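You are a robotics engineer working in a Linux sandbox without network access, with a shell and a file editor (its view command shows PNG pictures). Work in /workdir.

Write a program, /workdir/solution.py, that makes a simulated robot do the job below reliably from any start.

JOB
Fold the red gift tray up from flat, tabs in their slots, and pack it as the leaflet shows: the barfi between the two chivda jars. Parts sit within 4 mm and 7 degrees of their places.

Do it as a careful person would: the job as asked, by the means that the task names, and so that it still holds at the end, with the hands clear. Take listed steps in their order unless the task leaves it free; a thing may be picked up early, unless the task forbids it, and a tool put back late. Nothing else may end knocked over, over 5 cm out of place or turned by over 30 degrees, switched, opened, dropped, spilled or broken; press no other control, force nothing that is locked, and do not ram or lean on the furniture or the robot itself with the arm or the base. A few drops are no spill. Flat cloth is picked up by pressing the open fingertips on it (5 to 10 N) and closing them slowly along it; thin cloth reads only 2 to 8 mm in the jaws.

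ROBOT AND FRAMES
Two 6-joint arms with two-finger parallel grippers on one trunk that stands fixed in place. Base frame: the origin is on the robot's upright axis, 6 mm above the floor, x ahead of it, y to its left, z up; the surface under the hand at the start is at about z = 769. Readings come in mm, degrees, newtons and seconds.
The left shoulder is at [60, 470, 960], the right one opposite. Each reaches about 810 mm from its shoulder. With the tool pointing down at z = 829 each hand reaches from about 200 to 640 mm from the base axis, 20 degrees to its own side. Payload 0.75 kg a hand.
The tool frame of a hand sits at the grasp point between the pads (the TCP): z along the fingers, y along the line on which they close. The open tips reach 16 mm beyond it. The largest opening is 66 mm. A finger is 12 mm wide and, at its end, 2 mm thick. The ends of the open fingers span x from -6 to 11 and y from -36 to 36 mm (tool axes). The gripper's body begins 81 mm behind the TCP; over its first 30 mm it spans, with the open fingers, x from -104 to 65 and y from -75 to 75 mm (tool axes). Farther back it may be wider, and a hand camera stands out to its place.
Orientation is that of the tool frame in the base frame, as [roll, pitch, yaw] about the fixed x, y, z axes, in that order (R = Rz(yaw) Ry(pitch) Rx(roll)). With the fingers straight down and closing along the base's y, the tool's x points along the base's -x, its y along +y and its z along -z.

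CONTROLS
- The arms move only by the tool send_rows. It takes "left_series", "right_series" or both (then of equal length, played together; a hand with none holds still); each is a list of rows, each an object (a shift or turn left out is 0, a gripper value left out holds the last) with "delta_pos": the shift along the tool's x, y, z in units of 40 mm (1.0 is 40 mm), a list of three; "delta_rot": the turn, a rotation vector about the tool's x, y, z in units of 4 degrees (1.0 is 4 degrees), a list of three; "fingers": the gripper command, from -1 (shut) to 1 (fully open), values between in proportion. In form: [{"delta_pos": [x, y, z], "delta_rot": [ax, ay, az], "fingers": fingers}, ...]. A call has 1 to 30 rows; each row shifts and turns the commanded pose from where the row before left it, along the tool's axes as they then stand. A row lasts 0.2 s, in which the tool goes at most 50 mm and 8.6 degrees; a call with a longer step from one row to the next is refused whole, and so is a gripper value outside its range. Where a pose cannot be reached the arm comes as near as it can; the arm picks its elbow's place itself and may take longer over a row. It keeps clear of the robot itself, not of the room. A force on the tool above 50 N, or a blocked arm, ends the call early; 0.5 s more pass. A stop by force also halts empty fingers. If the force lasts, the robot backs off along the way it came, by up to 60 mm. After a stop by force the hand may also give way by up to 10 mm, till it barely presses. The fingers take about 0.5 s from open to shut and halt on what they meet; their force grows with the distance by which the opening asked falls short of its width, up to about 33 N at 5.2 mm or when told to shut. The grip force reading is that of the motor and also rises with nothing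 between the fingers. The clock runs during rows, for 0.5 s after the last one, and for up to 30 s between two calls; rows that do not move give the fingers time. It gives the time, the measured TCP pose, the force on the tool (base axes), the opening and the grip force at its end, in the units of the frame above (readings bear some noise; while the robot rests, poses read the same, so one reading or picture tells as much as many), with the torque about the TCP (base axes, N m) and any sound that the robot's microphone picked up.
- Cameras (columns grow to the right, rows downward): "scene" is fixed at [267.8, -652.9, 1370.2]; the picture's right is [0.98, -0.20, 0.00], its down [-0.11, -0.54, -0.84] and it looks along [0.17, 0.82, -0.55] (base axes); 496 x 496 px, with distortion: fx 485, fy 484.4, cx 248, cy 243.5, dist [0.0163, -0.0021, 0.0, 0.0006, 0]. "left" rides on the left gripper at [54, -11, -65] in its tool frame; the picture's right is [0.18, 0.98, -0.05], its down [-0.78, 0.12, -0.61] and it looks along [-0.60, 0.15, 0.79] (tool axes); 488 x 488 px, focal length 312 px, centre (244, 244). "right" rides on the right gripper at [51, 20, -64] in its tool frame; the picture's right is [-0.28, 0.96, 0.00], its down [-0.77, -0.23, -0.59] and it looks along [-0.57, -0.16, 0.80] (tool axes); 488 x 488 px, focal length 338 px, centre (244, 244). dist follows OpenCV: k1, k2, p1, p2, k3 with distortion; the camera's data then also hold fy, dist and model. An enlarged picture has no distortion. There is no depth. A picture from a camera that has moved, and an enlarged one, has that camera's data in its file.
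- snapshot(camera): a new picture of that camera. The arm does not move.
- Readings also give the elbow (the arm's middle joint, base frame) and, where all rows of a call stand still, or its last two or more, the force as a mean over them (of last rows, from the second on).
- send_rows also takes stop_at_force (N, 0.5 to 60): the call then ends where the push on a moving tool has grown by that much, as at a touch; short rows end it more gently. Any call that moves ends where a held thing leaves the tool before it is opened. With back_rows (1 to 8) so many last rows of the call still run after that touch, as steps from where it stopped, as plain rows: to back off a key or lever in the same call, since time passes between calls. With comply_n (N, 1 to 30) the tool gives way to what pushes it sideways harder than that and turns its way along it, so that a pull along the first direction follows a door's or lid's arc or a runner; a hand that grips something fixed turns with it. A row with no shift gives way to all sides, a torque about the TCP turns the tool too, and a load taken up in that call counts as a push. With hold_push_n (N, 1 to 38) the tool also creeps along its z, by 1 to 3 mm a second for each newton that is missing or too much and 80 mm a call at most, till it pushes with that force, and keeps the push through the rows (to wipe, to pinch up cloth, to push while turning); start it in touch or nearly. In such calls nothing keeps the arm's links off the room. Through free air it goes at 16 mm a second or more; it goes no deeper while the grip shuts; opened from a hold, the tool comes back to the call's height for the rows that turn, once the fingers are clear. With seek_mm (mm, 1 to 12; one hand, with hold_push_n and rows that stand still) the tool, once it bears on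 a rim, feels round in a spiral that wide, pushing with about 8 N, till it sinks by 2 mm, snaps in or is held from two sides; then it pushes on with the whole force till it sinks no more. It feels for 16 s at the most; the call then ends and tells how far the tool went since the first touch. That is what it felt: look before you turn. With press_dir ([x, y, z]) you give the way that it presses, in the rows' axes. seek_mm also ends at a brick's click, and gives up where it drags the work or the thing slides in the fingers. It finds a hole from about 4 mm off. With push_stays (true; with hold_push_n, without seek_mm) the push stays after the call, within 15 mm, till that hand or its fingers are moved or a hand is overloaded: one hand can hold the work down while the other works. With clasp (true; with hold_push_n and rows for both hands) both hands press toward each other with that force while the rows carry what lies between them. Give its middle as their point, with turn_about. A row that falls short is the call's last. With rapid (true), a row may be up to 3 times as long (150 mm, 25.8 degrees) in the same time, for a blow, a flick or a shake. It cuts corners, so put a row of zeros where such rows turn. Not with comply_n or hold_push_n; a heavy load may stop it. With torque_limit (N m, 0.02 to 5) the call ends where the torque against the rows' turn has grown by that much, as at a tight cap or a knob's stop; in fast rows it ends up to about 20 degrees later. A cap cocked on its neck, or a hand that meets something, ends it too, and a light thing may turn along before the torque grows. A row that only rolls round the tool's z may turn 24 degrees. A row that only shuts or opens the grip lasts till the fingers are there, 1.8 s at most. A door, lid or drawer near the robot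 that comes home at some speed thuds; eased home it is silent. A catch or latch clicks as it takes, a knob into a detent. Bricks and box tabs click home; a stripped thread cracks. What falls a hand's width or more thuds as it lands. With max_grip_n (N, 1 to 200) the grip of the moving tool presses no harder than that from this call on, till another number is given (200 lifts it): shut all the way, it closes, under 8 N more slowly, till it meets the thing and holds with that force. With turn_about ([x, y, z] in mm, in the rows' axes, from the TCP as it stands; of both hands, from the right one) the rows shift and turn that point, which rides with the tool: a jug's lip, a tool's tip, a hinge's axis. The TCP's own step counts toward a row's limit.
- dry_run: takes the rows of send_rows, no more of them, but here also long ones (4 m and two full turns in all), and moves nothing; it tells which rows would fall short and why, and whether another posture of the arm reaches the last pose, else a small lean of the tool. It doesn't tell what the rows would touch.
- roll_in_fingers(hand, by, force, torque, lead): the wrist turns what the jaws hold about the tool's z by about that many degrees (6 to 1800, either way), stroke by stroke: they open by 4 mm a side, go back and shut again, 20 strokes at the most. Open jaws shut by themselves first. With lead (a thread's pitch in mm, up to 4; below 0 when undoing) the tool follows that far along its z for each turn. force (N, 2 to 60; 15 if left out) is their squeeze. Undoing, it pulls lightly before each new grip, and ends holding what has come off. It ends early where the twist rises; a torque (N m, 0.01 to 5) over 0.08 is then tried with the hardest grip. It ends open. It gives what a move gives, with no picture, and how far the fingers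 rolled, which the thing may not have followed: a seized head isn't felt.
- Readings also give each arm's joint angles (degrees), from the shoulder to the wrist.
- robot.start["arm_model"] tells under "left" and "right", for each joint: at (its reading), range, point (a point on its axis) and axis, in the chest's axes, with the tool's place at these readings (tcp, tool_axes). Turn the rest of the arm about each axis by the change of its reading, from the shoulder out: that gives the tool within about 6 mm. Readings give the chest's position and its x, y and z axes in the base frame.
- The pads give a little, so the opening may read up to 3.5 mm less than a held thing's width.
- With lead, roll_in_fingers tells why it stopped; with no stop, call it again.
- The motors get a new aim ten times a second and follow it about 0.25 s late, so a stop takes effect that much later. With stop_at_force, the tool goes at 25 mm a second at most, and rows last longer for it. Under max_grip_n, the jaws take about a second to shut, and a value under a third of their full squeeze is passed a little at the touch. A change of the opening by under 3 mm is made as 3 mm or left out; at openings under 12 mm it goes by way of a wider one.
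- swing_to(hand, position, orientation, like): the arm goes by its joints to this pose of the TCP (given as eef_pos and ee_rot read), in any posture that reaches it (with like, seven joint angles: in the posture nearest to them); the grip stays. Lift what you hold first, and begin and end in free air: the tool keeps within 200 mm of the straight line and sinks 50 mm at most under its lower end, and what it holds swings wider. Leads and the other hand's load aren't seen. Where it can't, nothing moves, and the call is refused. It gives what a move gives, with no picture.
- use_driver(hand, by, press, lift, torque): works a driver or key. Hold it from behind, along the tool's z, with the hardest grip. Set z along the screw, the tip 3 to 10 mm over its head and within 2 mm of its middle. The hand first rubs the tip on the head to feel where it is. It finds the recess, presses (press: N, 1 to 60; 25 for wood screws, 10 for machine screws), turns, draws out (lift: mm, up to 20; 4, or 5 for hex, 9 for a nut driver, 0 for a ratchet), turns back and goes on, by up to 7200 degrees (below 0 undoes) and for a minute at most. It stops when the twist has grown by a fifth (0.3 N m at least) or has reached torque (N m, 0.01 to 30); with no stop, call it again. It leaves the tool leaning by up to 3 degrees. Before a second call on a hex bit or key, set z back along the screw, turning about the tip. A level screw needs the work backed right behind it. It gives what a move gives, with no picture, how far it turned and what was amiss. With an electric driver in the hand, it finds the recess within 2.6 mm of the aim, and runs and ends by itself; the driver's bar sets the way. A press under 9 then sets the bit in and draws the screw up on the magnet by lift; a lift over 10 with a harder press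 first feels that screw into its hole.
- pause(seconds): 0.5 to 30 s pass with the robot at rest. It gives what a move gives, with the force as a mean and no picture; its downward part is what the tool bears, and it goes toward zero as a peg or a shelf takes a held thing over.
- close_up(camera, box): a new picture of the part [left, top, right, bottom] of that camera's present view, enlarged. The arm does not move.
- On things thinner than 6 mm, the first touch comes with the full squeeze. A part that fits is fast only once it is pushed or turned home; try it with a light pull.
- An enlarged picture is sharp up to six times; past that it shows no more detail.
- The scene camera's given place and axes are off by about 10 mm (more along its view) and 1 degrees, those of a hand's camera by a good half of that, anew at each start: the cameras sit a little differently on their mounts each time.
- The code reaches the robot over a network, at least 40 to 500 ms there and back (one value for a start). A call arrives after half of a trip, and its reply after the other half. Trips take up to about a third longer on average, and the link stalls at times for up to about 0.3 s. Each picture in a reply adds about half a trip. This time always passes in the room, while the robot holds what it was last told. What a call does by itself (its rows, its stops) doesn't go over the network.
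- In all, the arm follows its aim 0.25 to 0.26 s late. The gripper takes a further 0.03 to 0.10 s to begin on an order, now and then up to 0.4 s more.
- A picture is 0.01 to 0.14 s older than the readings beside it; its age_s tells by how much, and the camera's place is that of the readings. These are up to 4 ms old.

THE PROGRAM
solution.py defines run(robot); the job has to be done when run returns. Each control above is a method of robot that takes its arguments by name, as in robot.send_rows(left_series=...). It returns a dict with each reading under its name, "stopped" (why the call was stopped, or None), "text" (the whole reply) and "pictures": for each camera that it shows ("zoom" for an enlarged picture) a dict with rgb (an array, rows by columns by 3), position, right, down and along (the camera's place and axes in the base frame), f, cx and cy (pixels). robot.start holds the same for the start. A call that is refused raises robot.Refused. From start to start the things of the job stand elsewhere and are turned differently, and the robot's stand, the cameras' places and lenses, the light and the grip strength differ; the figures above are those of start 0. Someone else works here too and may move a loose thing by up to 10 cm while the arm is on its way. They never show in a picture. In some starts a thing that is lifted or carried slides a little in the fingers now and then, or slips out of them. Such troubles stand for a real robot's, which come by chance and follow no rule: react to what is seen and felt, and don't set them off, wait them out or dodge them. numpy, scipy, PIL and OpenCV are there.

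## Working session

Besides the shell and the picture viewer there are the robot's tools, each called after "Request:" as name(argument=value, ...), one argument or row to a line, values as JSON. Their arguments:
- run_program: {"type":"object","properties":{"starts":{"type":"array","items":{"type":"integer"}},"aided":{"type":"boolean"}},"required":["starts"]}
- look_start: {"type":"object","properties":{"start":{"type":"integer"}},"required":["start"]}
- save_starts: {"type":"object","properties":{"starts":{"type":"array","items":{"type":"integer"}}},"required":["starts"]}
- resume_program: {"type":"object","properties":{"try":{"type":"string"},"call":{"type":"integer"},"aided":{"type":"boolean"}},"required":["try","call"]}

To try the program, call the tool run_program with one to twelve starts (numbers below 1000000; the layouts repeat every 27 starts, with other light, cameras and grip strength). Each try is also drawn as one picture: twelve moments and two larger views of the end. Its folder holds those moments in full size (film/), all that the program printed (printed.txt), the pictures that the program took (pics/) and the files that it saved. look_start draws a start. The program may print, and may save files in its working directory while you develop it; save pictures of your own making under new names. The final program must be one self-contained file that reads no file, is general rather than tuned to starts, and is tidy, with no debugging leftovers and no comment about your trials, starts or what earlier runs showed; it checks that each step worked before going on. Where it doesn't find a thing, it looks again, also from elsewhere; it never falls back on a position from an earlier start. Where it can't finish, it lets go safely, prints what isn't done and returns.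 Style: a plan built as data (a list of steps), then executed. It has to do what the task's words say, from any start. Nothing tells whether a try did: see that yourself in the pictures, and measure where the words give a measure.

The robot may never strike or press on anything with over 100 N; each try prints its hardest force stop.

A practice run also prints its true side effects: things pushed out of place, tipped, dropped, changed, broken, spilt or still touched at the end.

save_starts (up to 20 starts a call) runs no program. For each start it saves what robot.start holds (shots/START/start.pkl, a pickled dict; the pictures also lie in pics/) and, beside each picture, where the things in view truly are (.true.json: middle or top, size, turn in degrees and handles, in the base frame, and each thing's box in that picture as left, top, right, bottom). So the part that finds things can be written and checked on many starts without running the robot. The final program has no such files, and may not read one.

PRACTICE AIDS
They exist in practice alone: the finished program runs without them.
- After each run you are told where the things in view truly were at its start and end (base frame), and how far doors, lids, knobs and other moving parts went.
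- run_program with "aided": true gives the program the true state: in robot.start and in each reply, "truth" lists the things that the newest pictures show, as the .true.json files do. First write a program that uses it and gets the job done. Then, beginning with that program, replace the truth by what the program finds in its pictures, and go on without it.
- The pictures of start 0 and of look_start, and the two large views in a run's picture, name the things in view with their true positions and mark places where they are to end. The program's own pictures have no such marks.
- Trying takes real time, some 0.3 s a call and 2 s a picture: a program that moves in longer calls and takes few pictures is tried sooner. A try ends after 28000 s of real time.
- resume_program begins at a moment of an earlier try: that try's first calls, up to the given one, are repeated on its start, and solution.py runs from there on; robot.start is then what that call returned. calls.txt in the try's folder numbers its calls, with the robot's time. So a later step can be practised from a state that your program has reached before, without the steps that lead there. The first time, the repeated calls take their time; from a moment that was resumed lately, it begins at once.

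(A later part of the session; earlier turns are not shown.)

```bash
cd /workdir && cat src/c_see.py src/d_tray.py
```

```text
# ---------------------------------------------------------------- pictures

def camera_pose(picture):
    axes = np.column_stack([picture["right"], picture["down"], picture["along"]])
    return pose(Rotation.from_matrix(axes).as_matrix(), picture["position"])


def tint(rgb, colour):
    """How strongly each pixel has this colour, and which pixels have it."""
    r, g, b = cv2.split(cv2.GaussianBlur(rgb.astype(np.float32), (0, 0), 0.8))
    if colour == "red":
        strength = (r - g) / (r + g + 20)
        return strength, (strength > 0.2) & (b < 0.8 * r) & (g - b < 0.6 * (r - g))
    if colour == "purple":
        strength = (b - g) / (b + g + 20)
        return strength, (strength > 0.16) & (b > r) & (r > 0.9 * g)
    strength = (np.minimum(r, g) - b) / (g + b + 20)
    return strength, (strength > 0.27) & (r > 0.95 * g) & (g > 0.62 * r)


class View:
    """A picture without distortion, its camera's true pose, and the pixels that the robot may hide."""

    def __init__(self, picture, camera, balls):
        self.rgb, self.camera = picture["rgb"], camera
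        self.f, self.centre = picture["f"], np.array([picture["cx"], picture["cy"]], float)
        self.free = np.ones(self.rgb.shape[:2], np.uint8)
        if picture.get("dist") is not None:
            K = np.array([[self.f, 0, self.centre[0]], [0, picture["fy"], self.centre[1]], [0, 0, 1]])
            square = np.array([K[0], [0, self.f, self.centre[1]], K[2]])
            self.rgb, self.free = (cv2.undistort(a, K, np.array(picture["dist"], float), None, square) for a in (self.rgb, self.free))
        self.free &= (self.on_plane(np.indices(self.free.shape).reshape(2, -1).T[:, ::-1], PLATE_TOP)[:, 0] > PLATE_EDGE).reshape(self.free.shape)
        rim = np.array([ray(a) for a in range(0, 360, 30)])
        for c, r in zip(apply(inv(camera), balls[0]), balls[1] + 5):
            if c[2] > r:
                disc = c + r * rim @ facing(c, Y)[:, :2].T
                cv2.fillConvexPoly(self.free, np.int32(np.clip(disc[:, :2] / disc[:, 2:] * self.f + self.centre, -5000, 5000)), 0)

    def project(self, points):
        c = apply(inv(self.camera), points)
        return c[..., :2] / np.maximum(c[..., 2:], 20) * self.f + self.centre

    def on_plane(self, pixels, z):
        d = np.column_stack([(pixels - self.centre) / self.f, np.ones(len(pixels))]) @ self.camera[:3, :3].T
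        return self.camera[:3, 3] + d * ((z - self.camera[2, 3]) / np.minimum(d[:, 2:], -0.05))

    def patches(self, colour):
        """The patches of one colour, holes filled, the largest first."""
        self.strength, mask = tint(self.rgb, colour)
        mask = cv2.morphologyEx(np.uint8(mask), cv2.MORPH_OPEN, np.ones((2, 2)))
        mask = cv2.morphologyEx(mask, cv2.MORPH_CLOSE, np.ones((7, 7)))
        outlines = sorted(cv2.findContours(mask, cv2.RETR_EXTERNAL, cv2.CHAIN_APPROX_NONE)[0], key=cv2.contourArea, reverse=True)
        return [cv2.drawContours(np.zeros_like(mask), [c], 0, 1, -1) for c in outlines[:12] if cv2.contourArea(c) > 40]

    def take(self, mask):
        """Take this mask as the thing to be fitted, and find its border to a part of a pixel."""
        self.coarse = cv2.resize(mask * 255, None, fx=0.5, fy=0.5, interpolation=cv2.INTER_AREA) > 127
        self.counts = self.free[::2, ::2][:self.coarse.shape[0], :self.coarse.shape[1]] > 0
        usable = cv2.erode(self.free, np.ones((9, 9)), borderValue=0)
        p = np.vstack([np.zeros((0, 2), int)] + [c[::3, 0] for c in cv2.findContours(mask, cv2.RETR_EXTERNAL, cv2.CHAIN_APPROX_NONE)[0]])
        p = p[usable[p[:, 1], p[:, 0]] > 0]
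        inward = np.dstack(np.gradient(cv2.GaussianBlur(np.float32(mask), (0, 0), 2))[::-1])[p[:, 1], p[:, 0]]
        inward /= np.linalg.norm(inward, axis=1, keepdims=True) + 1e-9
        s = np.arange(-3.5, 3.1, 0.5)
        line = p[:, None] + s[:, None] * inward[:, None]
        rise = np.maximum(np.diff(map_coordinates(self.strength, [line[..., 1], line[..., 0]], order=1), axis=1), 0) ** 2 + 1e-12
        self.border = p + inward * (rise @ (s[1:] - 0.25) / rise.sum(1))[:, None]

    def outlines(self, solids):
        corners = np.split(self.project(np.vstack(solids)), np.cumsum([len(s) for s in solids])[:-1])
        return [c[cv2.convexHull(np.float32(c), returnPoints=False)[:, 0]] for c in corners]

    def drawn(self, solids):
        mask = np.zeros(self.coarse.shape, np.uint8)
        for outline in self.outlines(solids):
            cv2.fillConvexPoly(mask, np.int32(outline * 8 - 4), 1, shift=4)
        return mask > 0

    def mismatch(self, solids):
        """The area in which these convex solids and the mask differ, as a share of the mask."""
        return np.count_nonzero((self.drawn(solids) != self.coarse) & self.counts) / (np.count_nonzero(self.coarse & self.counts) + 10)

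    def misses(self, solids):
        """By how many pixels each point of the border lies outside these convex solids."""
        result = np.full(len(self.border), 1e3)
        for corners in self.outlines(solids):
            normals = (np.roll(corners, -1, 0) - corners)[:, ::-1] * (1, -1)
            normals /= np.linalg.norm(normals, axis=1, keepdims=True) + 1e-12
            result = np.minimum(result, (normals @ self.border.T - (corners * normals).sum(1)[:, None]).max(0))
        return result


def descend(cost, x, steps, rounds=4):
    """Lower a cost one number at a time, in ever smaller steps."""
    x, best = np.array(x, float), cost(x)
    for scale in 0.5 ** np.arange(rounds):
        for _ in range(12):
            before = best
            for i in np.nonzero(steps)[0]:
                for sign in (1, -1):
                    trial = x.copy()
                    trial[i] += sign * scale * steps[i]
                    value = cost(trial)
                    if value < best:
                        x, best = trial, value
                        break
            if best == before:
                break
    return x, best


def fit(views, shape, doubt, starts=None):
    """The numbers x for which the solids shape(x) match the views, each expected within its doubt of 0.

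    Also gives the share of the border that is explained, and the fit's Jacobian."""
    doubt = np.asarray(doubt, float)
    loose = doubt > 0

    def rough(x):
        solids = shape(x)
        return np.mean([v.mismatch(solids) for v in views]) + 0.001 * np.sum(np.log1p((x[loose] / doubt[loose]) ** 2))

    def misses(y):
        x[loose] = y
        solids = shape(x)
        return np.concatenate([v.misses(solids) for v in views])

    def residuals(y, scale):
        e = misses(y) / scale
        return np.r_[e / np.sqrt(1 + e * e / 4), 3 * y / doubt[loose]]

    x = min((descend(rough, s, doubt) for s in starts or [np.zeros(len(doubt))]), key=lambda found: found[1])[0]
    for scale in (2.5, 0.7):
        result = least_squares(residuals, x[loose], args=(scale,), x_scale=doubt[loose], max_nfev=25, ftol=1e-4)
    return x, np.mean(np.r_[np.abs(misses(result.x)) < 2, np.zeros(3)]), result.jac


# ---------------------------------------------------------------- the tray

# In the tray's own axes x runs along it, toward the end that is being folded, and z is 0 on the table.
CARD = 3.0
HALF_WIDTH, WALL, HEIGHT = 69.0, 63.0, 66.0
EAR_CREASE = 104.9
END_CREASES = (108.3, 171.3, 178.2)
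FLAP_END = 239.1


def plate(half):
    """The corners of both faces of a piece of card."""
    return np.array([[(x, y, z) for x, y in half] for z in (0, CARD)], float)


def mirrored(half):
    return plate(half + [(x, -y) for x, y in half])


FLOOR = mirrored([(-108.3, 69), (108.3, 69)])
LONG_WALL = plate([(-104.9, 69), (104.9, 69), (104.9, 131.9), (-104.9, 131.9)])
EAR = plate([(104.9, 129.9), (144.9, 127.2), (169.7, 113.9), (169.7, 76.2), (165.7, 72.2), (104.9, 72.2)])
END = [mirrored([(108.3, 68.7), (113, 70.4), (171.8, 70.4)]), mirrored([(171.3, 66.5), (178.2, 66.3)]),
       mirrored([(178.2, 66.3), (FLAP_END, 63.4)])]
# Places in Tray.angles, by side (the sign of y) and end (the sign of x).
WALLS = {1: 0, -1: 1}
EARS = {(1, 1): 2, (1, -1): 3, (-1, 1): 4, (-1, -1): 5}
ENDS = {1: [6, 7, 8], -1: [9, 10, 11]}


class Tray:
    """Where the tray lies, and how far each of its creases is folded."""

    def __init__(self, place, angles=None):
        self.place, self.angles = place, np.zeros(12) if angles is None else np.array(angles, float)

    def at(self, x, y, z=0.0):
        return apply(self.place, (x, y, z))

    def bent(self, changes):
        return Tray(self.place, [changes.get(i, angle) for i, angle in enumerate(self.angles)])

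    def reversed(self):
        """The same tray, with its axes turned toward the other end."""
        return Tray(self.place @ level(0, 0, 0, 180), self.angles[[1, 0, 5, 4, 3, 2, 9, 10, 11, 6, 7, 8]])

    def parts(self):
        """Each piece of card, with the pose that takes it from the flat blank to where it is."""
        yield self.place, FLOOR
        for side, i in WALLS.items():
            wall = about((0, HALF_WIDTH, CARD / 2), X, self.angles[i])
            yield self.place @ np.diag([1, side, 1, 1]) @ wall, LONG_WALL
            for end in ENDS:
                yield self.place @ np.diag([end, side, 1, 1]) @ wall @ about((EAR_CREASE, 0, CARD / 2), -Y, self.angles[EARS[end, side]]), EAR
        for end, creases in ENDS.items():
            T = self.place @ np.diag([end, 1, 1, 1])
            for x, i, faces in zip(END_CREASES, creases, END):
                T = T @ about((x, 0, CARD / 2), -Y, self.angles[i])
                yield T, faces

    def solids(self, eye):
        """What looks red from the eye: the near face of each piece, and of the outer end walls their edges too."""
        return [apply(T, np.vstack(faces) if faces is END[0] else faces[int((eye - T[:3, 3]) @ T[:3, 2] > 0)]) for T, faces in self.parts()]

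    def corners(self):
        return np.vstack([apply(T, np.vstack(faces)) for T, faces in self.parts()])


def take_red(view, tray):
    """Take the red patches of a view that can belong to the tray, and not the leaflet's drawings."""
    patches = view.patches("red")
    if not patches:
        raise Trouble("the tray is not in view")
    expected = np.zeros_like(patches[0])
    for outline in view.outlines(tray.solids(view.camera[:3, 3])):
        cv2.fillConvexPoly(expected, np.int32(outline), 1)
    view.take(sum(p for p in patches if p.sum() > 0.4 * patches[0].sum() or (p & expected).sum() > 0.8 * p.sum()))


def sight_blank(view, place, shift, tilt):
    """The flat blank's pose as this view has it, in all six numbers, and the weights of their errors."""
    take_red(view, Tray(place))
    middle = view.on_plane(2 * np.argwhere(view.coarse).mean(0)[None, ::-1], place[2, 3])[0]
    pivot = inv(place) @ pose(place[:3, :3], middle)

    def moved(x):
        return place @ pivot @ small(x) @ inv(pivot)

    x, explained, jacobian = fit([view], lambda x: Tray(moved(x)).solids(view.camera[:3, 3]), [shift] * 3 + [tilt] * 3)
    spread = 4 * np.linalg.inv(jacobian.T @ jacobian) + np.diag([0.3, 0.3, 0.4, 0.08, 0.08, 0.08]) ** 2
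    return moved(x), pivot, np.linalg.cholesky(np.linalg.inv(spread)).T, explained


def sight_tray(view, guesses, shift=8.0, bend=12.0):
    """The tray as this view has it, found from the best of some guesses, and the share of its border that is explained."""
    first = guesses[0]
    take_red(view, first)

    def moved(x):
        return Tray(first.place @ small(x), first.angles + x[6:])

    starts = [np.r_[D[:3, 3], np.degrees(log_rot(D[:3, :3])), g.angles - first.angles] for g in guesses for D in [inv(first.place) @ g.place]]
    doubt = np.r_[shift, shift, 1, 0.3, 0.3, shift / 2, bend * np.array([1] * 6 + [0.6, 0.15, 0.6] * 2)]
    x, explained, _ = fit([view], lambda x: moved(x).solids(view.camera[:3, 3]), doubt, starts)
    seen = moved(x)
    return Tray(level(*seen.place[:2, 3], first.place[2, 3], heading(seen.place[:3, 0])), seen.angles), explained


def guess_blank(view):
    """A first pose of the blank, from the size and the long axis of the largest red patch."""
    patches = view.patches("red")
    if not patches:
        raise Trouble("no red tray is in view")
    pixels = cv2.findContours(patches[0], cv2.RETR_EXTERNAL, cv2.CHAIN_APPROX_NONE)[0][0][:, 0]
    eye, z = view.camera[2, 3], view.camera[2, 3] - 700
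    area = sum(cv2.contourArea(cv2.convexHull(np.float32(s[:, :2]))) for s in Tray(np.eye(4)).solids(Z))
    z = eye - (eye - z) * math.sqrt(area / cv2.contourArea(np.float32(view.on_plane(pixels, z)[:, :2])))
    m = cv2.moments(np.float32(view.on_plane(pixels, z)[:, :2]))
    return level(m["m10"] / m["m00"], m["m01"] / m["m00"], z, heading((m["mu20"] - m["mu02"], 2 * m["mu11"])) / 2 % 180)


class TableMap:
    """The bare table round the blank: as far out from it as the views agree on no edge."""

    CELL = 2.0
    HALF = np.array([680.0, 440.0])

    def __init__(self):
        x, y = np.meshgrid(*(np.arange(-h, h, self.CELL) for h in self.HALF))
        self.grid = np.dstack([x, y, 0 * x])
        self.edges, self.looks = np.zeros(x.shape, np.uint8), np.zeros(x.shape, np.uint8)

    def add(self, view, blank):
        """Count the edges in a view in which the flat blank has this pose."""
        points = apply(blank, self.grid)
        pixels = np.float32(view.project(points))
        flat = np.log(cv2.remap(cv2.GaussianBlur(np.float32(view.rgb), (0, 0), 0.7), pixels, None, cv2.INTER_LINEAR) + 20)
        step = np.hypot(*np.gradient(cv2.GaussianBlur(flat, (0, 0), 0.8), axis=(0, 1))).max(2)
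        steep = np.linalg.norm(points - view.camera[:3, 3], axis=2) < 2.4 * (view.camera[2, 3] - blank[2, 3])
        known = cv2.erode(cv2.remap(view.free, pixels, None, cv2.INTER_NEAREST), np.ones((11, 11))) & steep
        self.edges += cv2.dilate(np.uint8(step > 0.03), np.ones((3, 3))) & known
        self.looks += known

    def finish(self, blank):
        self.blank = blank
        covered = np.zeros(self.looks.shape, np.uint8)
        for solid in Tray(np.eye(4)).solids(Z):
            cv2.fillConvexPoly(covered, cv2.convexHull(np.int32((solid[:, :2] + self.HALF) / self.CELL)), 1)
        bare = np.uint8(self.edges < 0.45 * self.looks) | cv2.dilate(covered, np.ones((15, 15)))
        middle, flags = tuple(self.HALF / self.CELL), cv2.INTER_NEAREST | cv2.WARP_FILL_OUTLIERS
        rays = np.minimum.accumulate(cv2.warpPolar(bare, (700, 1440), middle, 350, flags), axis=1)
        rays = cv2.morphologyEx(rays, cv2.MORPH_OPEN, np.ones((25, 1)))
        bare = cv2.warpPolar(rays, bare.shape[::-1], middle, 350, flags | cv2.WARP_INVERSE_MAP)
        self.bare = self._distances(bare)
        # Card may also pass over the table's front edge, as far as the robot's own plate.
        toward_robot = -blank[0, :2] * 90 / self.CELL
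        beyond = cv2.warpAffine(bare, np.column_stack([np.eye(2), toward_robot]), bare.shape[::-1], flags=cv2.INTER_NEAREST)
        ahead = np.all(apply(blank, self.grid)[..., :2] > (PLATE_EDGE, Tray(blank).corners()[:, 1].min()), axis=2)
        self.airy = self._distances(bare | beyond & ahead)
        self.grid = None

    def _distances(self, mask):
        return np.float16(self.CELL * (cv2.distanceTransform(mask, cv2.DIST_L2, 5) - cv2.distanceTransform(1 - mask, cv2.DIST_L2, 5)))

    def room(self, points, overhang=False):
        """How far each of these points is from the end of the bare table."""
        p = (apply(inv(self.blank), points)[..., :2] + self.HALF) / self.CELL
        p = np.int32(np.clip(p, 0, np.array(self.bare.shape[::-1]) - 1))
        return np.float32((self.airy if overhang else self.bare)[p[..., 1], p[..., 0]])
```

```bash
cd /workdir && cat src/e_cell.py src/f_fold.py
```

```text
# ---------------------------------------------------------------- the workplace

# How far off Arm.errors may be, and then the blank's place and turn. All places are reckoned from the left arm's foot.
DOUBT = {"left": np.array([0.01, 0.2, 0.2, 3, 3, 3, 6, 6, 6, 0.5, 0.5, 0.5, 0.01, 0.01, 0.01, 30, 30, 30, 2]),
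         "right": np.array([1.5, 0.2, 0.2, 3, 3, 3, 6, 6, 6, 0.5, 0.5, 0.5, 15, 15, 1.5, 0.01, 0.01, 0.01, 0.01])}
# Views of the blank for calibration: where along it, and the tool's lean, roll and lean aside.
CALIBRATION = {
    "left": [(60, 0, 0, 0), (60, 15, 80, 0), (90, 25, 160, 0), (-110, 45, 160, 10), (-20, 15, -160, -20), (20, 20, -80, 20),
             (130, -25, -60, -15), (-90, 0, 0, 0)],
    "right": [(-130, 10, 0, 0), (-150, 35, 60, -20), (-150, 60, 150, 0), (-150, 35, -60, 20), (-170, 0, 10, 0)]}
TABLE_VIEWS = {"left": [(0, 130), (280, 70), (450, -30)], "right": [(-230, 80)]}


class Cell:
    """What is known of the workplace: the arms, the tray, and how the cameras truly sit."""

    def __init__(self, robot):
        self.link = Link(robot)
        self.left, self.right = (Arm(self.link, hand) for hand in SIDE)
        self.scene_picture = robot.start["pictures"]["scene"]
        self.scene_fix = np.eye(4)
        self.tray, self.map, self.held_down = None, TableMap(), False

    @property
    def table(self):
        return self.tray.place[2, 3]

    def balls(self):
        return [np.concatenate(part) for part in zip(*(arm.balls(arm.now(), arm.opening()) for arm in (self.left, self.right)))]

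    def scene_view(self, around=None):
        """A new picture of the scene camera, enlarged around these points if any are given."""
        if around is None:
            picture = self.link.call("snapshot", camera="scene")["pictures"]["scene"]
        else:
            pixels = self.old_scene_view().project(around)
            size = self.scene_picture["rgb"].shape[0] - 1
            half = min(size / 2, max(40, np.ptp(pixels, axis=0).max() / 2 + 15))
            middle = np.clip((pixels.min(0) + pixels.max(0)) / 2, half, size - half)
            picture = self.link.call("close_up", camera="scene", box=np.r_[middle - half, middle + half].round().tolist())["pictures"]["zoom"]
        return View(picture, self.scene_fix @ camera_pose(picture), self.balls())

    def old_scene_view(self):
        return View(self.scene_picture, self.scene_fix @ camera_pose(self.scene_picture), self.balls())

    def hand_view(self, arm):
        picture = self.link.call("snapshot", camera=arm.hand)["pictures"][arm.hand]
        read = camera_pose(picture) @ inv(arm.given_mount)
        view = View(picture, arm.true(read, arm.joints(), arm.errors) @ arm.mount(), self.balls())
        view.read, view.joints = read, arm.joints()
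        return view

    def park(self, arm):
        """Put an arm where it hides least of the table from the scene camera."""
        eye, side = np.array(self.scene_picture["position"]), SIDE[arm.hand]
        sights = np.array([unit((x, y, 770) - eye) for x in range(220, 740, 40) for y in range(-380, 620, 40)])

        def hidden(T):
            centres, radii = arm.balls(T, OPEN)
            off = np.linalg.norm(np.cross(sights[:, None], centres - eye), axis=2) - radii
            return np.count_nonzero(off.min(1) < 20) + np.linalg.norm(T[:3, 3] - (250, 350 * side, 1020)) / 50

        spots = [np.array([x, y * side, 1020.0]) for x in (120, 200, 280) for y in (170, 280, 400, 520, 620)]
        poses = [pose(arm.leaning(p, 0), p) for p in spots]
        arm.swing(min((T for T in poses if arm.reaches(T)), key=hidden))


def viewpoint(arm, R, target, distance):
    """The tool pose with axes R from which the hand camera has the target between the fingertips."""
    tips = apply(inv(arm.mount()), (3, 0, 16))
    return pose(R, target - R @ apply(arm.mount(), distance * unit((tips[0] / tips[2], -0.17, 1))))


def overlook(arm, target, distance, axes=()):
    """Bring a hand's camera over a point, with one of these tool axes or else as steeply as it can; tell if it got there."""
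    if arm.opening() < OPEN - 8:
        arm.grip(OPEN)
    axes = [*axes, *(arm.leaning(target, lean) for lean in (*range(-20, 70, 5), -35, -50))]
    return arm.swing_to_first(viewpoint(arm, R, target, distance) for R in axes)


def find_blank(cell):
    for arm in (cell.right, cell.left):
        cell.park(arm)
    cell.scene_fix = np.eye(4)
    whole = cell.scene_view()
    guess = guess_blank(whole)
    seen, _, _, explained = sight_blank(cell.scene_view(Tray(guess).corners()), guess, 20, 2)
    if explained < 0.75:
        raise Trouble("the flat tray was not made out")
    cell.map.add(whole, seen)
    cell.blank_in_scene = seen
    cell.tray = Tray(level(*seen[:3, 3], heading(seen[:3, 0])))


def calibrate(cell, arm):
    """Find the offsets of an arm's joints and camera from views of the blank. The left arm also fixes where that lies."""
    sightings, first, x = [], cell.tray.place, np.zeros(19)
    doubt = DOUBT[arm.hand]

    def misfit(x, view, seen, pivot, weights):
        camera = arm.true(view.read, view.joints, x) @ arm.given_mount @ small(x[6:12])
        D = inv(seen @ pivot) @ view.camera @ inv(camera) @ first @ level(*x[15:]) @ pivot
        return weights @ np.r_[D[:3, 3], np.degrees(log_rot(D[:3, :3]))]

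    def fitted(sightings):
        return least_squares(lambda x: np.concatenate([x / doubt] + [misfit(x, *s) for s in sightings]), x, x_scale=doubt)

    for along, lean, roll, aside in CALIBRATION[arm.hand]:
        target = cell.tray.at(along, 0)
        poses = (viewpoint(arm, arm.leaning(target, lean + more, roll, aside), target, 290) for more in (*range(0, 45, 5), -15, -30))
        if not arm.swing_to_first(T for T in poses if arm.lowest(T) > cell.table + 85):
            continue
        view = cell.hand_view(arm)
        seen, pivot, weights, explained = sight_blank(view, cell.tray.place, 20, 4)
        if explained > 0.7:
            sightings.append((view, seen, pivot, weights))
            if fitted(sightings).cost > 15 + 3 * len(sightings):
                sightings = min((sightings[:i] + sightings[i + 1:] for i in range(len(sightings))), key=lambda rest: fitted(rest).cost)
            x = fitted(sightings).x
            arm.errors, cell.tray = x[:15], Tray(first @ level(*x[15:]))
    cell.residual = fitted(sightings).cost, len(sightings)
    if len(sightings) < len(CALIBRATION[arm.hand]) - 3:
        raise Trouble("the views of the flat tray do not agree")
    cell.scene_fix = cell.tray.place @ inv(cell.blank_in_scene)
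    for view, seen, *_ in sightings:
        cell.map.add(view, seen)
    for spot in TABLE_VIEWS[arm.hand]:
        if overlook(arm, cell.tray.at(*spot), 400):
            cell.map.add(cell.hand_view(arm), cell.tray.place)
    cell.park(arm)


def look(cell, arm, *others, **doubts):
    """Bring the tray up to date from where a hand is. It is expected as it is known, or else as one of the others."""
    tray, explained = sight_tray(cell.hand_view(arm), (cell.tray,) + others, **doubts)
    cell.explained = explained
    if explained < 0.6:
        raise Trouble("the tray is not as expected")
    cell.tray = tray


def survey(cell, *others, **doubts):
    """Look along the whole tray, from above the end that is being folded."""
    axes = [cell.tray.place[:3, :3] @ turn(Y, -lean) @ facing(-Z, -Y) for lean in (20, 12, 4, -4)]
    if not overlook(cell.left, cell.tray.at(20, 0, 20), 340, axes if cell.tray.place[1, 0] > 0 else ()):
        raise Trouble("the tray is out of the left hand's sight")
    look(cell, cell.left, *others, **doubts)


def approach(cell, arm, hover):
    """Bring a hand over the tray, and see from there that the tray has stayed."""
    before = cell.tray
    arm.swing(hover)
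    look(cell, arm, shift=3, bend=0)
    if max(gap(before.place, cell.tray.place)) > 12:
        raise Trouble("the tray has been moved")


# ---------------------------------------------------------------- folding

HOVER = 130.0  # height of the fingertips between two pieces of work


class Plane:
    """Waypoints in an upright plane of the tray, with the jaws closing in that plane.

    A place in it is (outward, height); flip picks one of the two ways round that the hand can be."""

    def __init__(self, tray, x, y, outward, flip=1):
        self.frame, self.flip = tray.place @ level(x, y, 0, outward - 90), flip

    def pose(self, tip, lean=0.0, width=0.0):
        """The inner finger's tip is at tip, and the hand leans inward by lean."""
        return self.frame @ at_tip(turn(X, lean) @ facing(-Z, self.flip * Y), (0, *tip), -self.flip, width)

    def __call__(self, tip, lean=0.0, width=0.0, press=0.0, squeeze=0.0, toward=270):
        return self.pose(tip, lean, width), max(0.0, width - squeeze), self.frame[:3, :3] @ (0, *(press * ray(toward)))


def easier_flip(arm, poses, stretch=0.98):
    """The way round in which the hand goes through poses(flip) with the least roll of its wrist; None if in neither."""
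    rolls = {flip: max(abs(arm.solve(T)[5]) for T in poses(flip)) for flip in (1, -1) if arm.reaches(*poses(flip), stretch=stretch)}
    return min(rolls, key=rolls.get, default=None)


def springs_back_to(peak):
    return max(0.6 * (peak - 14), min(82, peak - 62))


def pinch_stroke(length, rest, most):
    """How a flap that rests at an angle is bent further by one hand, which leans by no more than most.

    One fingertip pins the card down inside the crease. The other finger takes the flap's edge along as the hand leans
    over, and once the flap lies along that finger, its tip squeezes the flap down.
    Gives how far inside the pin is, and rows of (the flap's angle, lean, opening) for the edge and for the tip."""
    out, up = length * ray(rest)
    inside = float(np.clip(OPEN - 2.5 + 0.08 * up - out, 3, 55))
    most = min(most, np.interp(inside, (10, 21, 40, 55), (55, 50, 35, 28)))

    def tip_gap(angle, lean):
        return (1.5 + ray(angle) @ (1.5 + 2 * ray(lean)[1], inside)) / ray(angle - lean)[1]

    by_edge = []
    for angle in np.arange(rest, 150, 3.0):
        edge = length * ray(angle) + (inside, -2)
        across = math.sqrt(max(1.0, edge @ edge - up * up))
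        lean = heading(edge) - heading((across, up))
        if by_edge and (lean > most or angle - lean > 80):
            break
        by_edge.append((angle, lean, max(across - 0.08 * up - 2, tip_gap(angle, lean) if angle - lean > 60 else 0)))
    angle, lean, _ = by_edge[-1]
    if angle - lean < 65:
        return inside, by_edge, []
    last = np.interp(inside, (12, 21, 40, 55), (135, 143, 153, 156))
    by_tip = [(a, np.interp(a, (angle, last - 12), (lean, most))) for a in span(angle, last, 4)]
    return inside, by_edge, [(a, k, tip_gap(a, k)) for a, k in by_tip]


def pinch_poses(plane, most):
    return [plane.pose((0, HOVER), 0, OPEN)] + [plane.pose((-inside, CARD), lean, width) for inside, lean, width in
                                                ((0, -2, OPEN), (10, 0.4 * most, 60), (10, 0.7 * most, 60), (10, most, 50), (22, most - 5, 18))]


def pinch_spot(cell, tray, creases, most, stretch=0.98):
    """The first of these places on a crease at which the left hand can pinch, and the way round; None if at none."""
    for crease in creases:
        flip = easier_flip(cell.left, lambda flip: pinch_poses(Plane(tray, *crease, flip), most), stretch)
        if flip:
            return crease, flip
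    return None


def pinch_up(cell, index, length, creases, most):
    """Bend a flap further with one stroke of the left hand. A place on its crease is x, y and the outward direction."""
    arm, spot = cell.left, pinch_spot(cell, cell.tray, creases, most)
    if spot is None:
        raise Trouble("the crease is out of reach")
    crease, flip = spot
    approach(cell, arm, Plane(cell.tray, *crease, flip).pose((0, HOVER), 0, OPEN))
    before, at = cell.tray, Plane(cell.tray, *crease, flip)
    rest = max(0.0, before.angles[index])
    out, up = length * ray(rest)
    inside, by_edge, by_tip = pinch_stroke(length, rest, most)
    expected = max(rest, springs_back_to((by_edge + by_tip)[-1][0]))
    pin = max(-inside, out + 3 - OPEN - 0.08 * up), CARD
    clear, width = max(pin[0], (out - OPEN) / 2), by_edge[0][2]
    back = [row for row in (by_edge + by_tip)[::-2] if row[0] > expected - 6]
    lean, flat = back[-1][1], rest < 15

    def squeeze(width):
        """The limit on the grip only holds while the jaws are not told to open, so a flat flap gets one order."""
        return width - by_edge[-1][2] + 6 if flat else 8

    arm.go(at((clear, up + 14), -2.2, OPEN), grip=10 if flat else 8)
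    arm.trim()
    arm.go(at((clear, 12), -2.2, OPEN), at((pin[0], 7), -2.2, OPEN), at(pin, -2.2, OPEN), at(pin, -2.2, OPEN, 30), step=6)
    arm.go(at(pin, -2.2, width, 30, squeeze(width)), wait=3)
    press = 30 + np.clip(24 - arm.reading("force")[2], -4, 8)
    with contextlib.suppress(Trouble):  # a flap that slips off early has still gained something
        arm.go(*[at(pin, lean, width, press, squeeze(width)) for _, lean, width in by_edge])
        if by_tip:
            arm.go(*[at(pin, lean, width, press + 2, 1.5) for _, lean, width in by_tip], wait=1, grip=25)
        arm.go(*[at(pin, lean, width, 28, flat * squeeze(width)) for _, lean, width in back])
    arm.go(at(pin, lean, OPEN, 20), wait=2)
    arm.go(at((pin[0], 8), lean, OPEN), at((0, 25), lean, OPEN), at((0, 80), lean, OPEN), at((0, HOVER), 0, OPEN))
    cell.tray = before.bent({index: expected})
    survey(cell, before)


def wall_pinch(tray, side):
    """A long wall's length, where it can be pinched, and how far. A flat one leaves the jaws room only at its ears."""
    if tray.angles[WALLS[side]] < 15:
        return 60.2, [(x, side * HALF_WIDTH, side * 90) for x in (118, -118)], 50
    return WALL, [(x, side * HALF_WIDTH, side * 90) for x in (15, -40, 60, -85, 90)], 55


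INNER_CREASE = [(END_CREASES[2], 0, 0)]
```

```bash
cd /workdir && cat src/g_end.py src/h_move.py src/dev.py; cat exp/e5.py exp/e6.py; cat mk.sh p.sh res.py ed.py
```

```text
def holding_pose(arm, tray, stretch=0.98):
    """Where the right hand presses the far end down while the left one folds; None if it does not reach."""
    x, z, leans = (-102, HEIGHT, (50, 55, 45, 60)) if tray.angles[ENDS[-1][0]] > 60 else (-122, CARD, (35, 40, 45, 50, 30))
    for lean in leans:
        T = tray.place @ at_tip(turn(Y, -lean) @ facing(-Z, Y), (x, 0, z + 5.5 * ray(lean)[1]))
        if arm.reaches(backed_off(T), raised(T, 10), T, stretch=stretch):
            return T
    return None


def backed_off(T):
    return raised(T @ pose(None, -50 * Z), 60)


def hold_down(cell):
    arm, T = cell.right, holding_pose(cell.right, cell.tray)
    if T is None:
        raise Trouble("the tray is out of the right hand's reach")
    arm.swing(backed_off(T))
    arm.go((raised(T, 14), 50))
    arm.trim()
    arm.go((T, 50), (T, 50, -30 * Z), step=6, wait=1)
    cell.held_down = True


def let_up(cell):
    arm, T = cell.right, cell.right.aim
    cell.held_down = False
    arm.go(raised(T, 14), backed_off(T))
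    cell.park(arm)


def ear_pose(tray, side, flip, angle, wall=90):
    """The pose in which the fingers hold an ear from above, with it and its wall folded so far."""
    along = turn(X, wall) @ turn(-Y, angle) @ X
    grasp = (EAR_CREASE, HALF_WIDTH, CARD / 2) + turn(X, wall) @ (0, 27, 0) + 50 * along
    return tray.place @ at_tip(facing(-Z, flip * turn(Z, -side * angle) @ Y), grasp * (1, side, 1))


def ear_flip(cell, tray, side, stretch=0.98):
    def poses(flip):
        held = [ear_pose(tray, side, flip, angle) for angle in (-5, 70, 147, 80)]
        return [raised(held[0], 90), *held, raised(held[-1], 70)]

    return easier_flip(cell.left, poses, stretch)


def fold_ear(cell, side):
    """Take an ear between the fingers and turn it about its crease, well past square, since it springs back."""
    arm, before, flip = cell.left, cell.tray, ear_flip(cell, cell.tray, side)
    if flip is None:
        raise Trouble("the ear is out of reach")
    rest = float(np.clip(before.angles[EARS[1, side]], -5, 90))
    first = ear_pose(before, side, flip, rest, before.angles[WALLS[side]])
    arm.swing(raised(first, 90))
    arm.go((raised(first, 42), OPEN), grip=200)
    arm.trim()
    arm.go(first, (ear_pose(before, side, flip, rest), 0), step=10, wait=3)
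    arm.go(*[ear_pose(before, side, flip, a) for a in (*span(rest, 147, 6), 147, 147, *span(147, 82, 7))], swivel=7.5)
    arm.grip(36)
    arm.go(raised(arm.aim, 70))
    cell.tray = before.bent({EARS[1, side]: 76, WALLS[side]: 83})
    survey(cell, before)


def on_flap(outer, top, inner, along=52.0, out=0.0):
    """A place on the back of the inner wall, with the three creases of the end folded so far."""
    angle = outer + top + inner
    return (END_CREASES[0], CARD / 2) + WALL * ray(outer) + 7 * ray(outer + top) + along * ray(angle) + out * ray(angle - 90)


def roll_stroke(at):
    """The waypoints in which a finger gets under the end flap, lifts it, creases its top, and curls it over the ears.

    Pushed at its end, the flap would bend at the last crease alone, so the top is creased by a push close beside it."""
    def astride(tip, height, press):
        across = (110, height) - tip
        return at(tip, heading(across), np.linalg.norm(across), press)

    under = [at((260, 100), -47), at((255, 14), -47), at((255, 3), -47), at((231, 3), -47, 0, 2)]
    lift = [at(on_flap(0, 0, a), -47) for a in span(0, 45, 4)] + [at(on_flap(a, 11, 33), -47, min(24, a)) for a in span(0, 56, 4)]
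    lift += [at(on_flap(56 + 10 * t, 11 - 5 * t, 33 - 12 * t, 52 - 44 * t, 2), -47, 24) for t in span(0, 1, 0.15)]
    crease = [at(on_flap(a, 6, 21, 8, 2), -47, 24, 3, toward=200) for a in span(66, 90, 5)]
    crease += [at(on_flap(90, 10 + 80 * t, 25, 8, 1.5), -47 + 7 * t, 24, 10 + 16 * t, toward=220 + 45 * t) for t in span(0, 1, 0.1)]
    curl = [astride(on_flap(90, *row, 1.5), height, press) for *row, height, press in
            ((85, 20, 16, 50, 8), (75, 25, 30, 50, 4), (75, 30, 48, 48, 3), (80, 48, 50, 38, 3))]
    return under, lift, crease, curl


def roll_flip(cell, tray, stretch=0.98):
    def poses(flip):
        at = Plane(tray, 0, 0, 0, flip)
        return [at.pose(tip, lean, width) for *tip, lean, width in (
            (260, 100, -47, 0), (255, 3, -47, 0), (135, 112, -47, 24), (95, 62, -40, 24), (70, 62, -18, 42), (60, 35, 0, 50),
            (101, 15, 15, 9), (90, 110, 0, 36))]

    return easier_flip(cell.left, poses, stretch)


def roll_end(cell):
    arm, flip = cell.left, roll_flip(cell, cell.tray)
    if flip is None:
        raise Trouble("the end flap is out of reach")
    at = Plane(cell.tray, 0, 0, 0, flip)
    under, lift, crease, curl = roll_stroke(at)
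    arm.swing(under[0][0])
    arm.go(under[1], step=12, grip=200)
    arm.trim()
    arm.go(*under[2:], step=4)
    arm.go(*lift)
    peek(cell)
    arm.go(*crease[:8])
    peek(cell)
    arm.go(*crease[8:], wait=2)
    peek(cell)
    arm.go(*curl[:2], step=4, swivel=3)
    peek(cell)
    arm.go(*curl[2:], step=4, swivel=3)
    peek(cell)
    clicks = cell.link.clicks
    for _ in range(6):
        width, height = max(9, arm.opening() - 12), max(16, arm.tip(-flip)[2] - cell.table - 10)
        arm.go(at((110 - width, height), 0, width, 5, OPEN), step=2, wait=6)
        width = arm.opening()
        if width < 10:
            break
        arm.go(at((108 - width, height), 0, width + 4, 5), wait=2)
    peek(cell)
    outer = np.array([110, arm.tip(flip)[2] - cell.table])
    for lean in (5, 10, 15, 20, 25):
        arm.go(at(outer - 9 * ray(lean), lean, 9, 8, OPEN), swivel=2, wait=1)
        if cell.link.clicks >= clicks + 2:
            break
    arm.go((arm.aim, 36), wait=2)
    arm.go(at((87, 25), 0, 36), at((87, 95), 0, 36), at((102, 95)), wait=1)
    peek(cell)
    arm.go(at((102, 72)), at((102, 67)), at((102, 67), 0, 0, 22), step=6, wait=2)
    arm.go(at((102, 72)), at((102, HOVER)))
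    before = cell.tray
    cell.tray = before.bent(dict.fromkeys(ENDS[1] + [EARS[1, 1], EARS[1, -1]], 90) | dict.fromkeys(WALLS.values(), 87))
    survey(cell, before)


# ---------------------------------------------------------------- moving the tray

EASY = 0.94  # the stretch of an arm that is planned with; it leaves room for the tray to drift
FOLLOWS = 0.92  # the share of their way that the tray goes with fingertips pressed on it


def suits_walls(cell, tray, stretch=EASY):
    return all(pinch_spot(cell, tray, *wall_pinch(t, side)[1:], stretch) for side in WALLS for t in (tray, tray.bent({WALLS[side]: 45})))


def suits_end(cell, tray, stretch=EASY):
    for_hand = apply(tray.place, [(300, 60, 0), (300, -60, 0), (380, 60, 0), (380, -60, 0), (150, -135, 0), (70, -125, 0)])
    return (tray.place[1, 0] > 0.5 and cell.map.room(for_hand, True).min() > (0.98 - stretch) * 300 - 5
            and holding_pose(cell.right, tray, stretch) is not None and roll_flip(cell, tray, stretch)
            and all(ear_flip(cell, tray, side, stretch) for side in WALLS)
            and pinch_spot(cell, tray, INNER_CREASE, 40, stretch))


def route(cell, handle, suits, turns):
    """The places through which the tray can slide, held at a point of it, to the nearest one that suits."""
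    tray, pivot = cell.tray, cell.tray.at(*handle)
    shifts = np.stack(np.meshgrid(np.arange(-300, 301, 15.0), np.arange(-450, 451, 15.0), 0, indexing="ij"), -1)
    rotations = np.array([turn(Z, a) for a in turns])

    def room(points, overhang):
        hull = cv2.convexHull(np.float32(points[:, :2]))[:, 0]
        rim = np.vstack([np.linspace(a, b, int(np.linalg.norm(b - a) / 50) + 1, False) for a, b in zip(hull, np.roll(hull, 1, 0))])
        return np.min([cell.map.room(pivot + shifts + rotations @ ((*p, pivot[2]) - pivot), overhang) for p in rim], axis=0)

    def place(index):
        return pose(None, shifts[index[0], index[1], 0]) @ about(pivot, Z, turns[index[2]]) @ tray.place

    held = [[cell.left.reaches(pose(cell.left.leaning(p, 0), p), stretch=0.96) for p in row] for row in pivot + shifts[:, :, 0]]
    spare = np.minimum(room(tray.corners(), True), room(apply(tray.place, FLOOR[0]), False) + 25)
    toll = (np.maximum(0, 25 - spare) / 3) ** 2 + 200 * ~np.array(held)[..., None]
    steps = np.linalg.norm((np.indices((3, 3, 3)).T - 1) * (15, 15, 20), axis=-1).T
    cost, start = np.full(toll.shape, 1e6), tuple(np.array(toll.shape) // 2)
    cost[start] = 0
    for _ in range(90):
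        cost = np.minimum(cost, grey_erosion(cost, structure=-steps, mode="nearest") + toll)
    options = np.argwhere((toll < 15) & (cost < 4000))
    for index in options[np.argsort(cost[tuple(options.T)])]:
        if suits(cell, Tray(place(index), tray.angles)):
            path, padded = [index], np.pad(cost, 1, constant_values=1e6)
            while tuple(path[-1]) != start:
                i, j, k = path[-1]
                path.append(path[-1] - 1 + np.unravel_index(np.argmin(padded[i:i + 3, j:j + 3, k:k + 3] + np.where(steps, steps, 1e6)), (3, 3, 3)))
            return [place(index) for index in path[::-1]]
    raise Trouble("there is no place for the tray within reach")


def drag(cell, suits):
    """Press two fingertips on the floor of the tray and draw it to a place that suits."""
    arm = cell.left
    handle = min(((x, y, CARD) for x in (-40, 0, 40) for y in (-20, 0, 20)), key=lambda p: np.linalg.norm(cell.tray.at(*p) - arm.chain.shoulder))
    places = route(cell, handle, suits, [0])
    point = cell.tray.at(*handle)
    hovers = [raised(at_tip(arm.leaning(point, lean), point), HOVER) for lean in range(0, 45, 5)]
    hover = next((T for T in hovers if arm.reaches(T)), hovers[-1])
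    approach(cell, arm, hover)
    path = [at_tip(hover[:3, :3], point + (apply(place, handle) - point) / FOLLOWS) for place in places]
    arm.go((raised(path[0], 12), 60))
    arm.go((path[0], 60), (path[0], 60, -22 * Z), step=6)
    arm.go(*[(T, 60, 5 * unit(T[:3, 3] - S[:3, 3]) - 22 * Z) for S, T in zip(path, path[1:])], step=12, wait=1)
    before, moved = cell.tray, FOLLOWS * (arm.now() - path[0])[:3, 3] * (1, 1, 0)
    arm.go(raised(arm.now(), 8))
    arm.rise(HOVER)
    cell.tray = Tray(pose(None, moved) @ before.place, before.angles)
    survey(cell, *[Tray(blend(before.place, cell.tray.place, t), before.angles) for t in np.arange(0, 1, 0.125)], shift=20)


def slide(cell, suits):
    """Take a standing wall between the fingers, and slide and turn the tray toward a place that suits."""
    arm, before = cell.left, cell.tray
    middle = apply(inv(before.place), before.corners())[:, 0].mean()
    side = min(WALLS, key=lambda side: np.linalg.norm(before.at(middle, side * HALF_WIDTH) - arm.chain.shoulder))
    places = route(cell, (middle, side * HALF_WIDTH, 55), suits, np.arange(-240, 241, 10))

    def held(place, flip):
        return place @ at_tip(facing(-Z, flip * Y), (middle, side * HALF_WIDTH, 38))

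    def reached(flip):
        return next((n for n in range(len(places), 0, -1) if arm.reaches(*[held(place, flip) for place in places[:n]])), 0)

    flip = max((1, -1), key=reached)
    places = places[:reached(flip)]
    if len(places) < 2:
        raise Trouble("the tray's wall is out of reach")
    above = held(before.place @ pose(None, 8 * side * Y), flip)
    approach(cell, arm, arm.drawn_in(raised(above, 90)))
    arm.go((raised(above, 38), OPEN), grip=20)
    arm.trim()
    arm.go((above, OPEN), (held(before.place, flip), 30), (held(before.place, flip), 0), step=10, wait=4)
    arm.go(*[raised(held(place, flip), 3) for place in places], step=16, wait=1, grip=200)
    cell.tray = Tray(places[-1], before.angles)
    arm.go(held(places[-1], flip), (held(places[-1], flip), 40), wait=2)
    arm.rise(90)
    survey(cell, shift=15)


# ---- development harness
import pickle
np.set_printoptions(suppress=True,linewidth=200,precision=2)
LOG=[]; TRUTH={}; CELL=[]
def _note(r):
    if 'truth' in r and any(t['name']=='chivda jar' for t in r['truth']): TRUTH['jars']={'all':[t for t in r['truth'] if t['name']=='chivda jar']}
    for t in r.get('truth',[]): TRUTH[t['name'].replace('gift tray ','')]=t
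_call=Link.call
def _logged(s,control,**kw):
    r=_call(s,control,**kw); _note(r); s.n=getattr(s,'n',0)+1
    if r.get('stopped'): print('  STOPPED',r['stopped'])
    if r.get('heard'): print('  HEARD',r['heard'])
    if control in('snapshot','close_up'):
        p=list(r['pictures'].values())[0]
        LOG.append(dict(n=s.n,cam=kw['camera'],pic={k:v for k,v in p.items() if k!='rgb'},last={k:v for k,v in s.last.items() if k not in('pictures','text','truth')},truth=dict(TRUTH),state=state(CELL[0]) if CELL else None))
    return r
Link.call=_logged
def state(c):
    d={k:v for k,v in c.__dict__.items() if k not in('link','left','right','scene_picture','tray','map')}
    d['tray']=c.tray and (c.tray.place,c.tray.angles)
    for a in (c.left,c.right): d[a.hand]={k:v for k,v in a.__dict__.items() if k not in('link','chain')}; d[a.hand]['chain']=dict(a.chain.__dict__)
    return pickle.dumps(d)
def finish():
    pickle.dump(LOG,open('log.pkl','wb')); pickle.dump(CELL[0].scene_picture,open('scene.pkl','wb')); pickle.dump({k:v for k,v in CELL[0].map.__dict__.items() if k!='grid'},open('map.pkl','wb')); print(' '*2500)

NAMES=['front wall','back wall','left front ear','left back ear','right front ear','right back ear']+[a+b for a in('left ','right ') for b in('outer wall','wall top','inner wall')]
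def true_tray(truth,like):
    t=truth['gift tray']; T=Tray(level(*t['centre'][:2],t['centre'][2]-1.5,t['yaw']+180),[truth.get(n,{}).get('now',0) for n in NAMES])
    return T if T.place[:3,0]@like.place[:3,0]>0 else T.reversed()
def I(a): return ' '.join('%d'%round(x) for x in a)
def F1(a): return ' '.join('%.1f'%x for x in a)
def tell(c,tag=''):
    s='#%d t%.0f %s at %s | %s | ex %.2f'%(c.link.n,c.link.last['time_s'],tag,I([*c.tray.place[:2,3],heading(c.tray.place[:3,0])]),I(c.tray.angles),getattr(c,'explained',0))
    if 'gift tray' in TRUTH:
        T=true_tray(TRUTH,c.tray)
        if not hasattr(c,'W'): c.W=c.tray.place@inv(T.place)
        D=inv(c.W@T.place)@c.tray.place; s+=' || err %s | %s'%(F1([*D[:3,3],heading(D[:3,0])]),I(T.angles))
    print(s)
def show(c,a,tag=''):
    W=inv(c.tray.place)
    print('   #%d'%c.link.n,a.hand[0],tag,'tips',F1(apply(W,a.tip(-1))),'/',F1(apply(W,a.tip(1))),'err',F1(W[:3,:3]@(a.now()-a.aim)[:3,3]),'F',I(W[:3,:3]@a.reading('force')),'w',a.opening(),a.reading('finger_force'))
_look=look
def look(c,a,*o,**k):
    try: _look(c,a,*o,**k)
    finally: tell(c,('glance ' if k else 'look ')+a.hand[0])
_go=Arm.go; VERB=[1]
def _shown(a,*p,**k):
    try: return _go(a,*p,**k)
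    finally:
        import sys
        f=sys._getframe(1)
        if VERB[0]: show(CELL[0],a,f.f_code.co_name)
Arm.go=_shown
RESUME=None
def begin(robot):
    if not RESUME:
        c=Cell(robot); CELL.append(c); return c
    import base64,zlib
    st,last,truth,n,sp,m=pickle.loads(zlib.decompress(base64.b85decode(RESUME))); TRUTH.update(truth)
    d=pickle.loads(st); c=Cell.__new__(Cell); c.link=Link(robot); c.link.last=last; c.link.n=n
    for h in SIDE:
        a=Arm.__new__(Arm); a.__dict__.update(d.pop(h)); ch=Chain.__new__(Chain); ch.__dict__.update(a.chain); a.chain=ch; a.link=c.link; setattr(c,h,a)
    c.__dict__.update(d); c.tray=Tray(*c.tray); c.scene_picture=sp; c.map=TableMap(); c.map.edges,c.map.looks=m['edges'],m['looks']; c.map.finish(m['blank']); CELL.append(c); return c
def run(robot):
    c=begin(robot)
    try: trial(c)
    except Exception as e:
        import traceback; print("FAIL",repr(e),[(f.name,f.lineno) for f in traceback.extract_tb(e.__traceback__)][1:])
    finish()
def start_up(c):
    if RESUME: return
    find_blank(c)
    for a in (c.left,c.right):
        calibrate(c,a); print(a.hand,F1(a.errors),c.residual)
    c.map.finish(c.tray.place); tell(c,'cal')

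PEEK=[1]
def peek(c):
    if PEEK[0]: c.scene_view(apply(c.tray.place,[(200,80,0),(200,-80,130),(0,80,130),(0,-80,0)]))
    if PEEK[0] and TRUTH: T=true_tray(TRUTH,c.tray); print('   #%d peek'%c.link.n,I(T.angles),F1((inv(c.tray.place)@c.W@T.place)[:3,3]))
def trial(c):
    survey(c); end(c)
    c.tray=c.tray.reversed(); end(c)
def end(c):
    VERB[0]=1
    for k in range(6):
        if not suits_end(c,c.tray,0.975): print('SLIDE'); slide(c,suits_end)
        elif c.tray.angles[7:9].sum()<14: VERB[0]=0; pinch_up(c,8,61,INNER_CREASE,min(40,50-c.tray.angles[8])); VERB[0]=1
        else: break
    hold_down(c)
    for side in (1,-1): fold_ear(c,side)
    roll_end(c); let_up(c); survey(c)
def walls(c):
    for side,goal in ((-1,52),(1,76),(-1,76)):
        for k in range(7):
            if c.tray.angles[WALLS[side]]>goal: break
            if not suits_walls(c,c.tray,0.975): print('DRAG'); drag(c,suits_walls); continue
            pinch_up(c,WALLS[side],*wall_pinch(c.tray,side))
def end(c):
    VERB[0]=1
    for k in range(6):
        if not suits_end(c,c.tray,0.975): print('SLIDE'); slide(c,suits_end)
        elif c.tray.angles[7:9].sum()<14: VERB[0]=0; pinch_up(c,8,61,INNER_CREASE,min(40,50-c.tray.angles[8])); VERB[0]=1
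        else: break
    hold_down(c)
    for side in (1,-1): fold_ear(c,side)
    roll_end(c); let_up(c); survey(c)
def trial(c):
    start_up(c); VERB[0]=0
    walls(c); end(c)
    c.tray=c.tray.reversed(); end(c)
cd /workdir; cat src/[a-z]_*.py src/dev.py exp/$1.py > solution.py
# p.sh RUN START [grep-v pattern]
sed 's/  */ /g' /workdir/runs/$(printf %03d $1)_start$2/printed.txt | grep -v "${3:-zzzz}" | grep -v '^ *$' | cut -c1-175
"""res.py RUN START N EXP : build solution.py that resumes at picture call N"""
from lib import *
import base64,zlib,json
run,st,n=map(int,sys.argv[1:4]); l=entry(run,st,n); d=glob.glob(f'runs/{run:03d}_start{st}')[0]
sp=pickle.load(open(d+'/scene.pkl','rb')) if os.path.exists(d+'/scene.pkl') else pickle.load(open(f'shots/{st}/start.pkl','rb'))['pictures']['scene']
sp=dict(sp,rgb=sp['rgb']*0); m=pickle.load(open(d+'/map.pkl','rb'))
blob=base64.b85encode(zlib.compress(pickle.dumps((l['state'],l['last'],l['truth'],n,sp,{k:m[k] for k in('edges','looks','blank')})))).decode()
os.system('sh mk.sh '+sys.argv[4]); open('solution.py','a').write('\nRESUME=%r\n'%blob); print(d.split('/')[-1],n,len(blob))
def sub(f,a,b):
    f='/workdir/src/'+f+'.py'; s=open(f).read(); assert s.count(a)==1,(f,s.count(a),a); open(f,'w').write(s.replace(a,b))
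def between(f,a,b,new):
    """replace from a up to (not including) b; b=None: to the end"""
    f='/workdir/src/'+f+'.py'; s=open(f).read(); i=s.index(a); j=s.index(b,i+1) if b else len(s); open(f,'w').write(s[:i]+new+s[j:])
```

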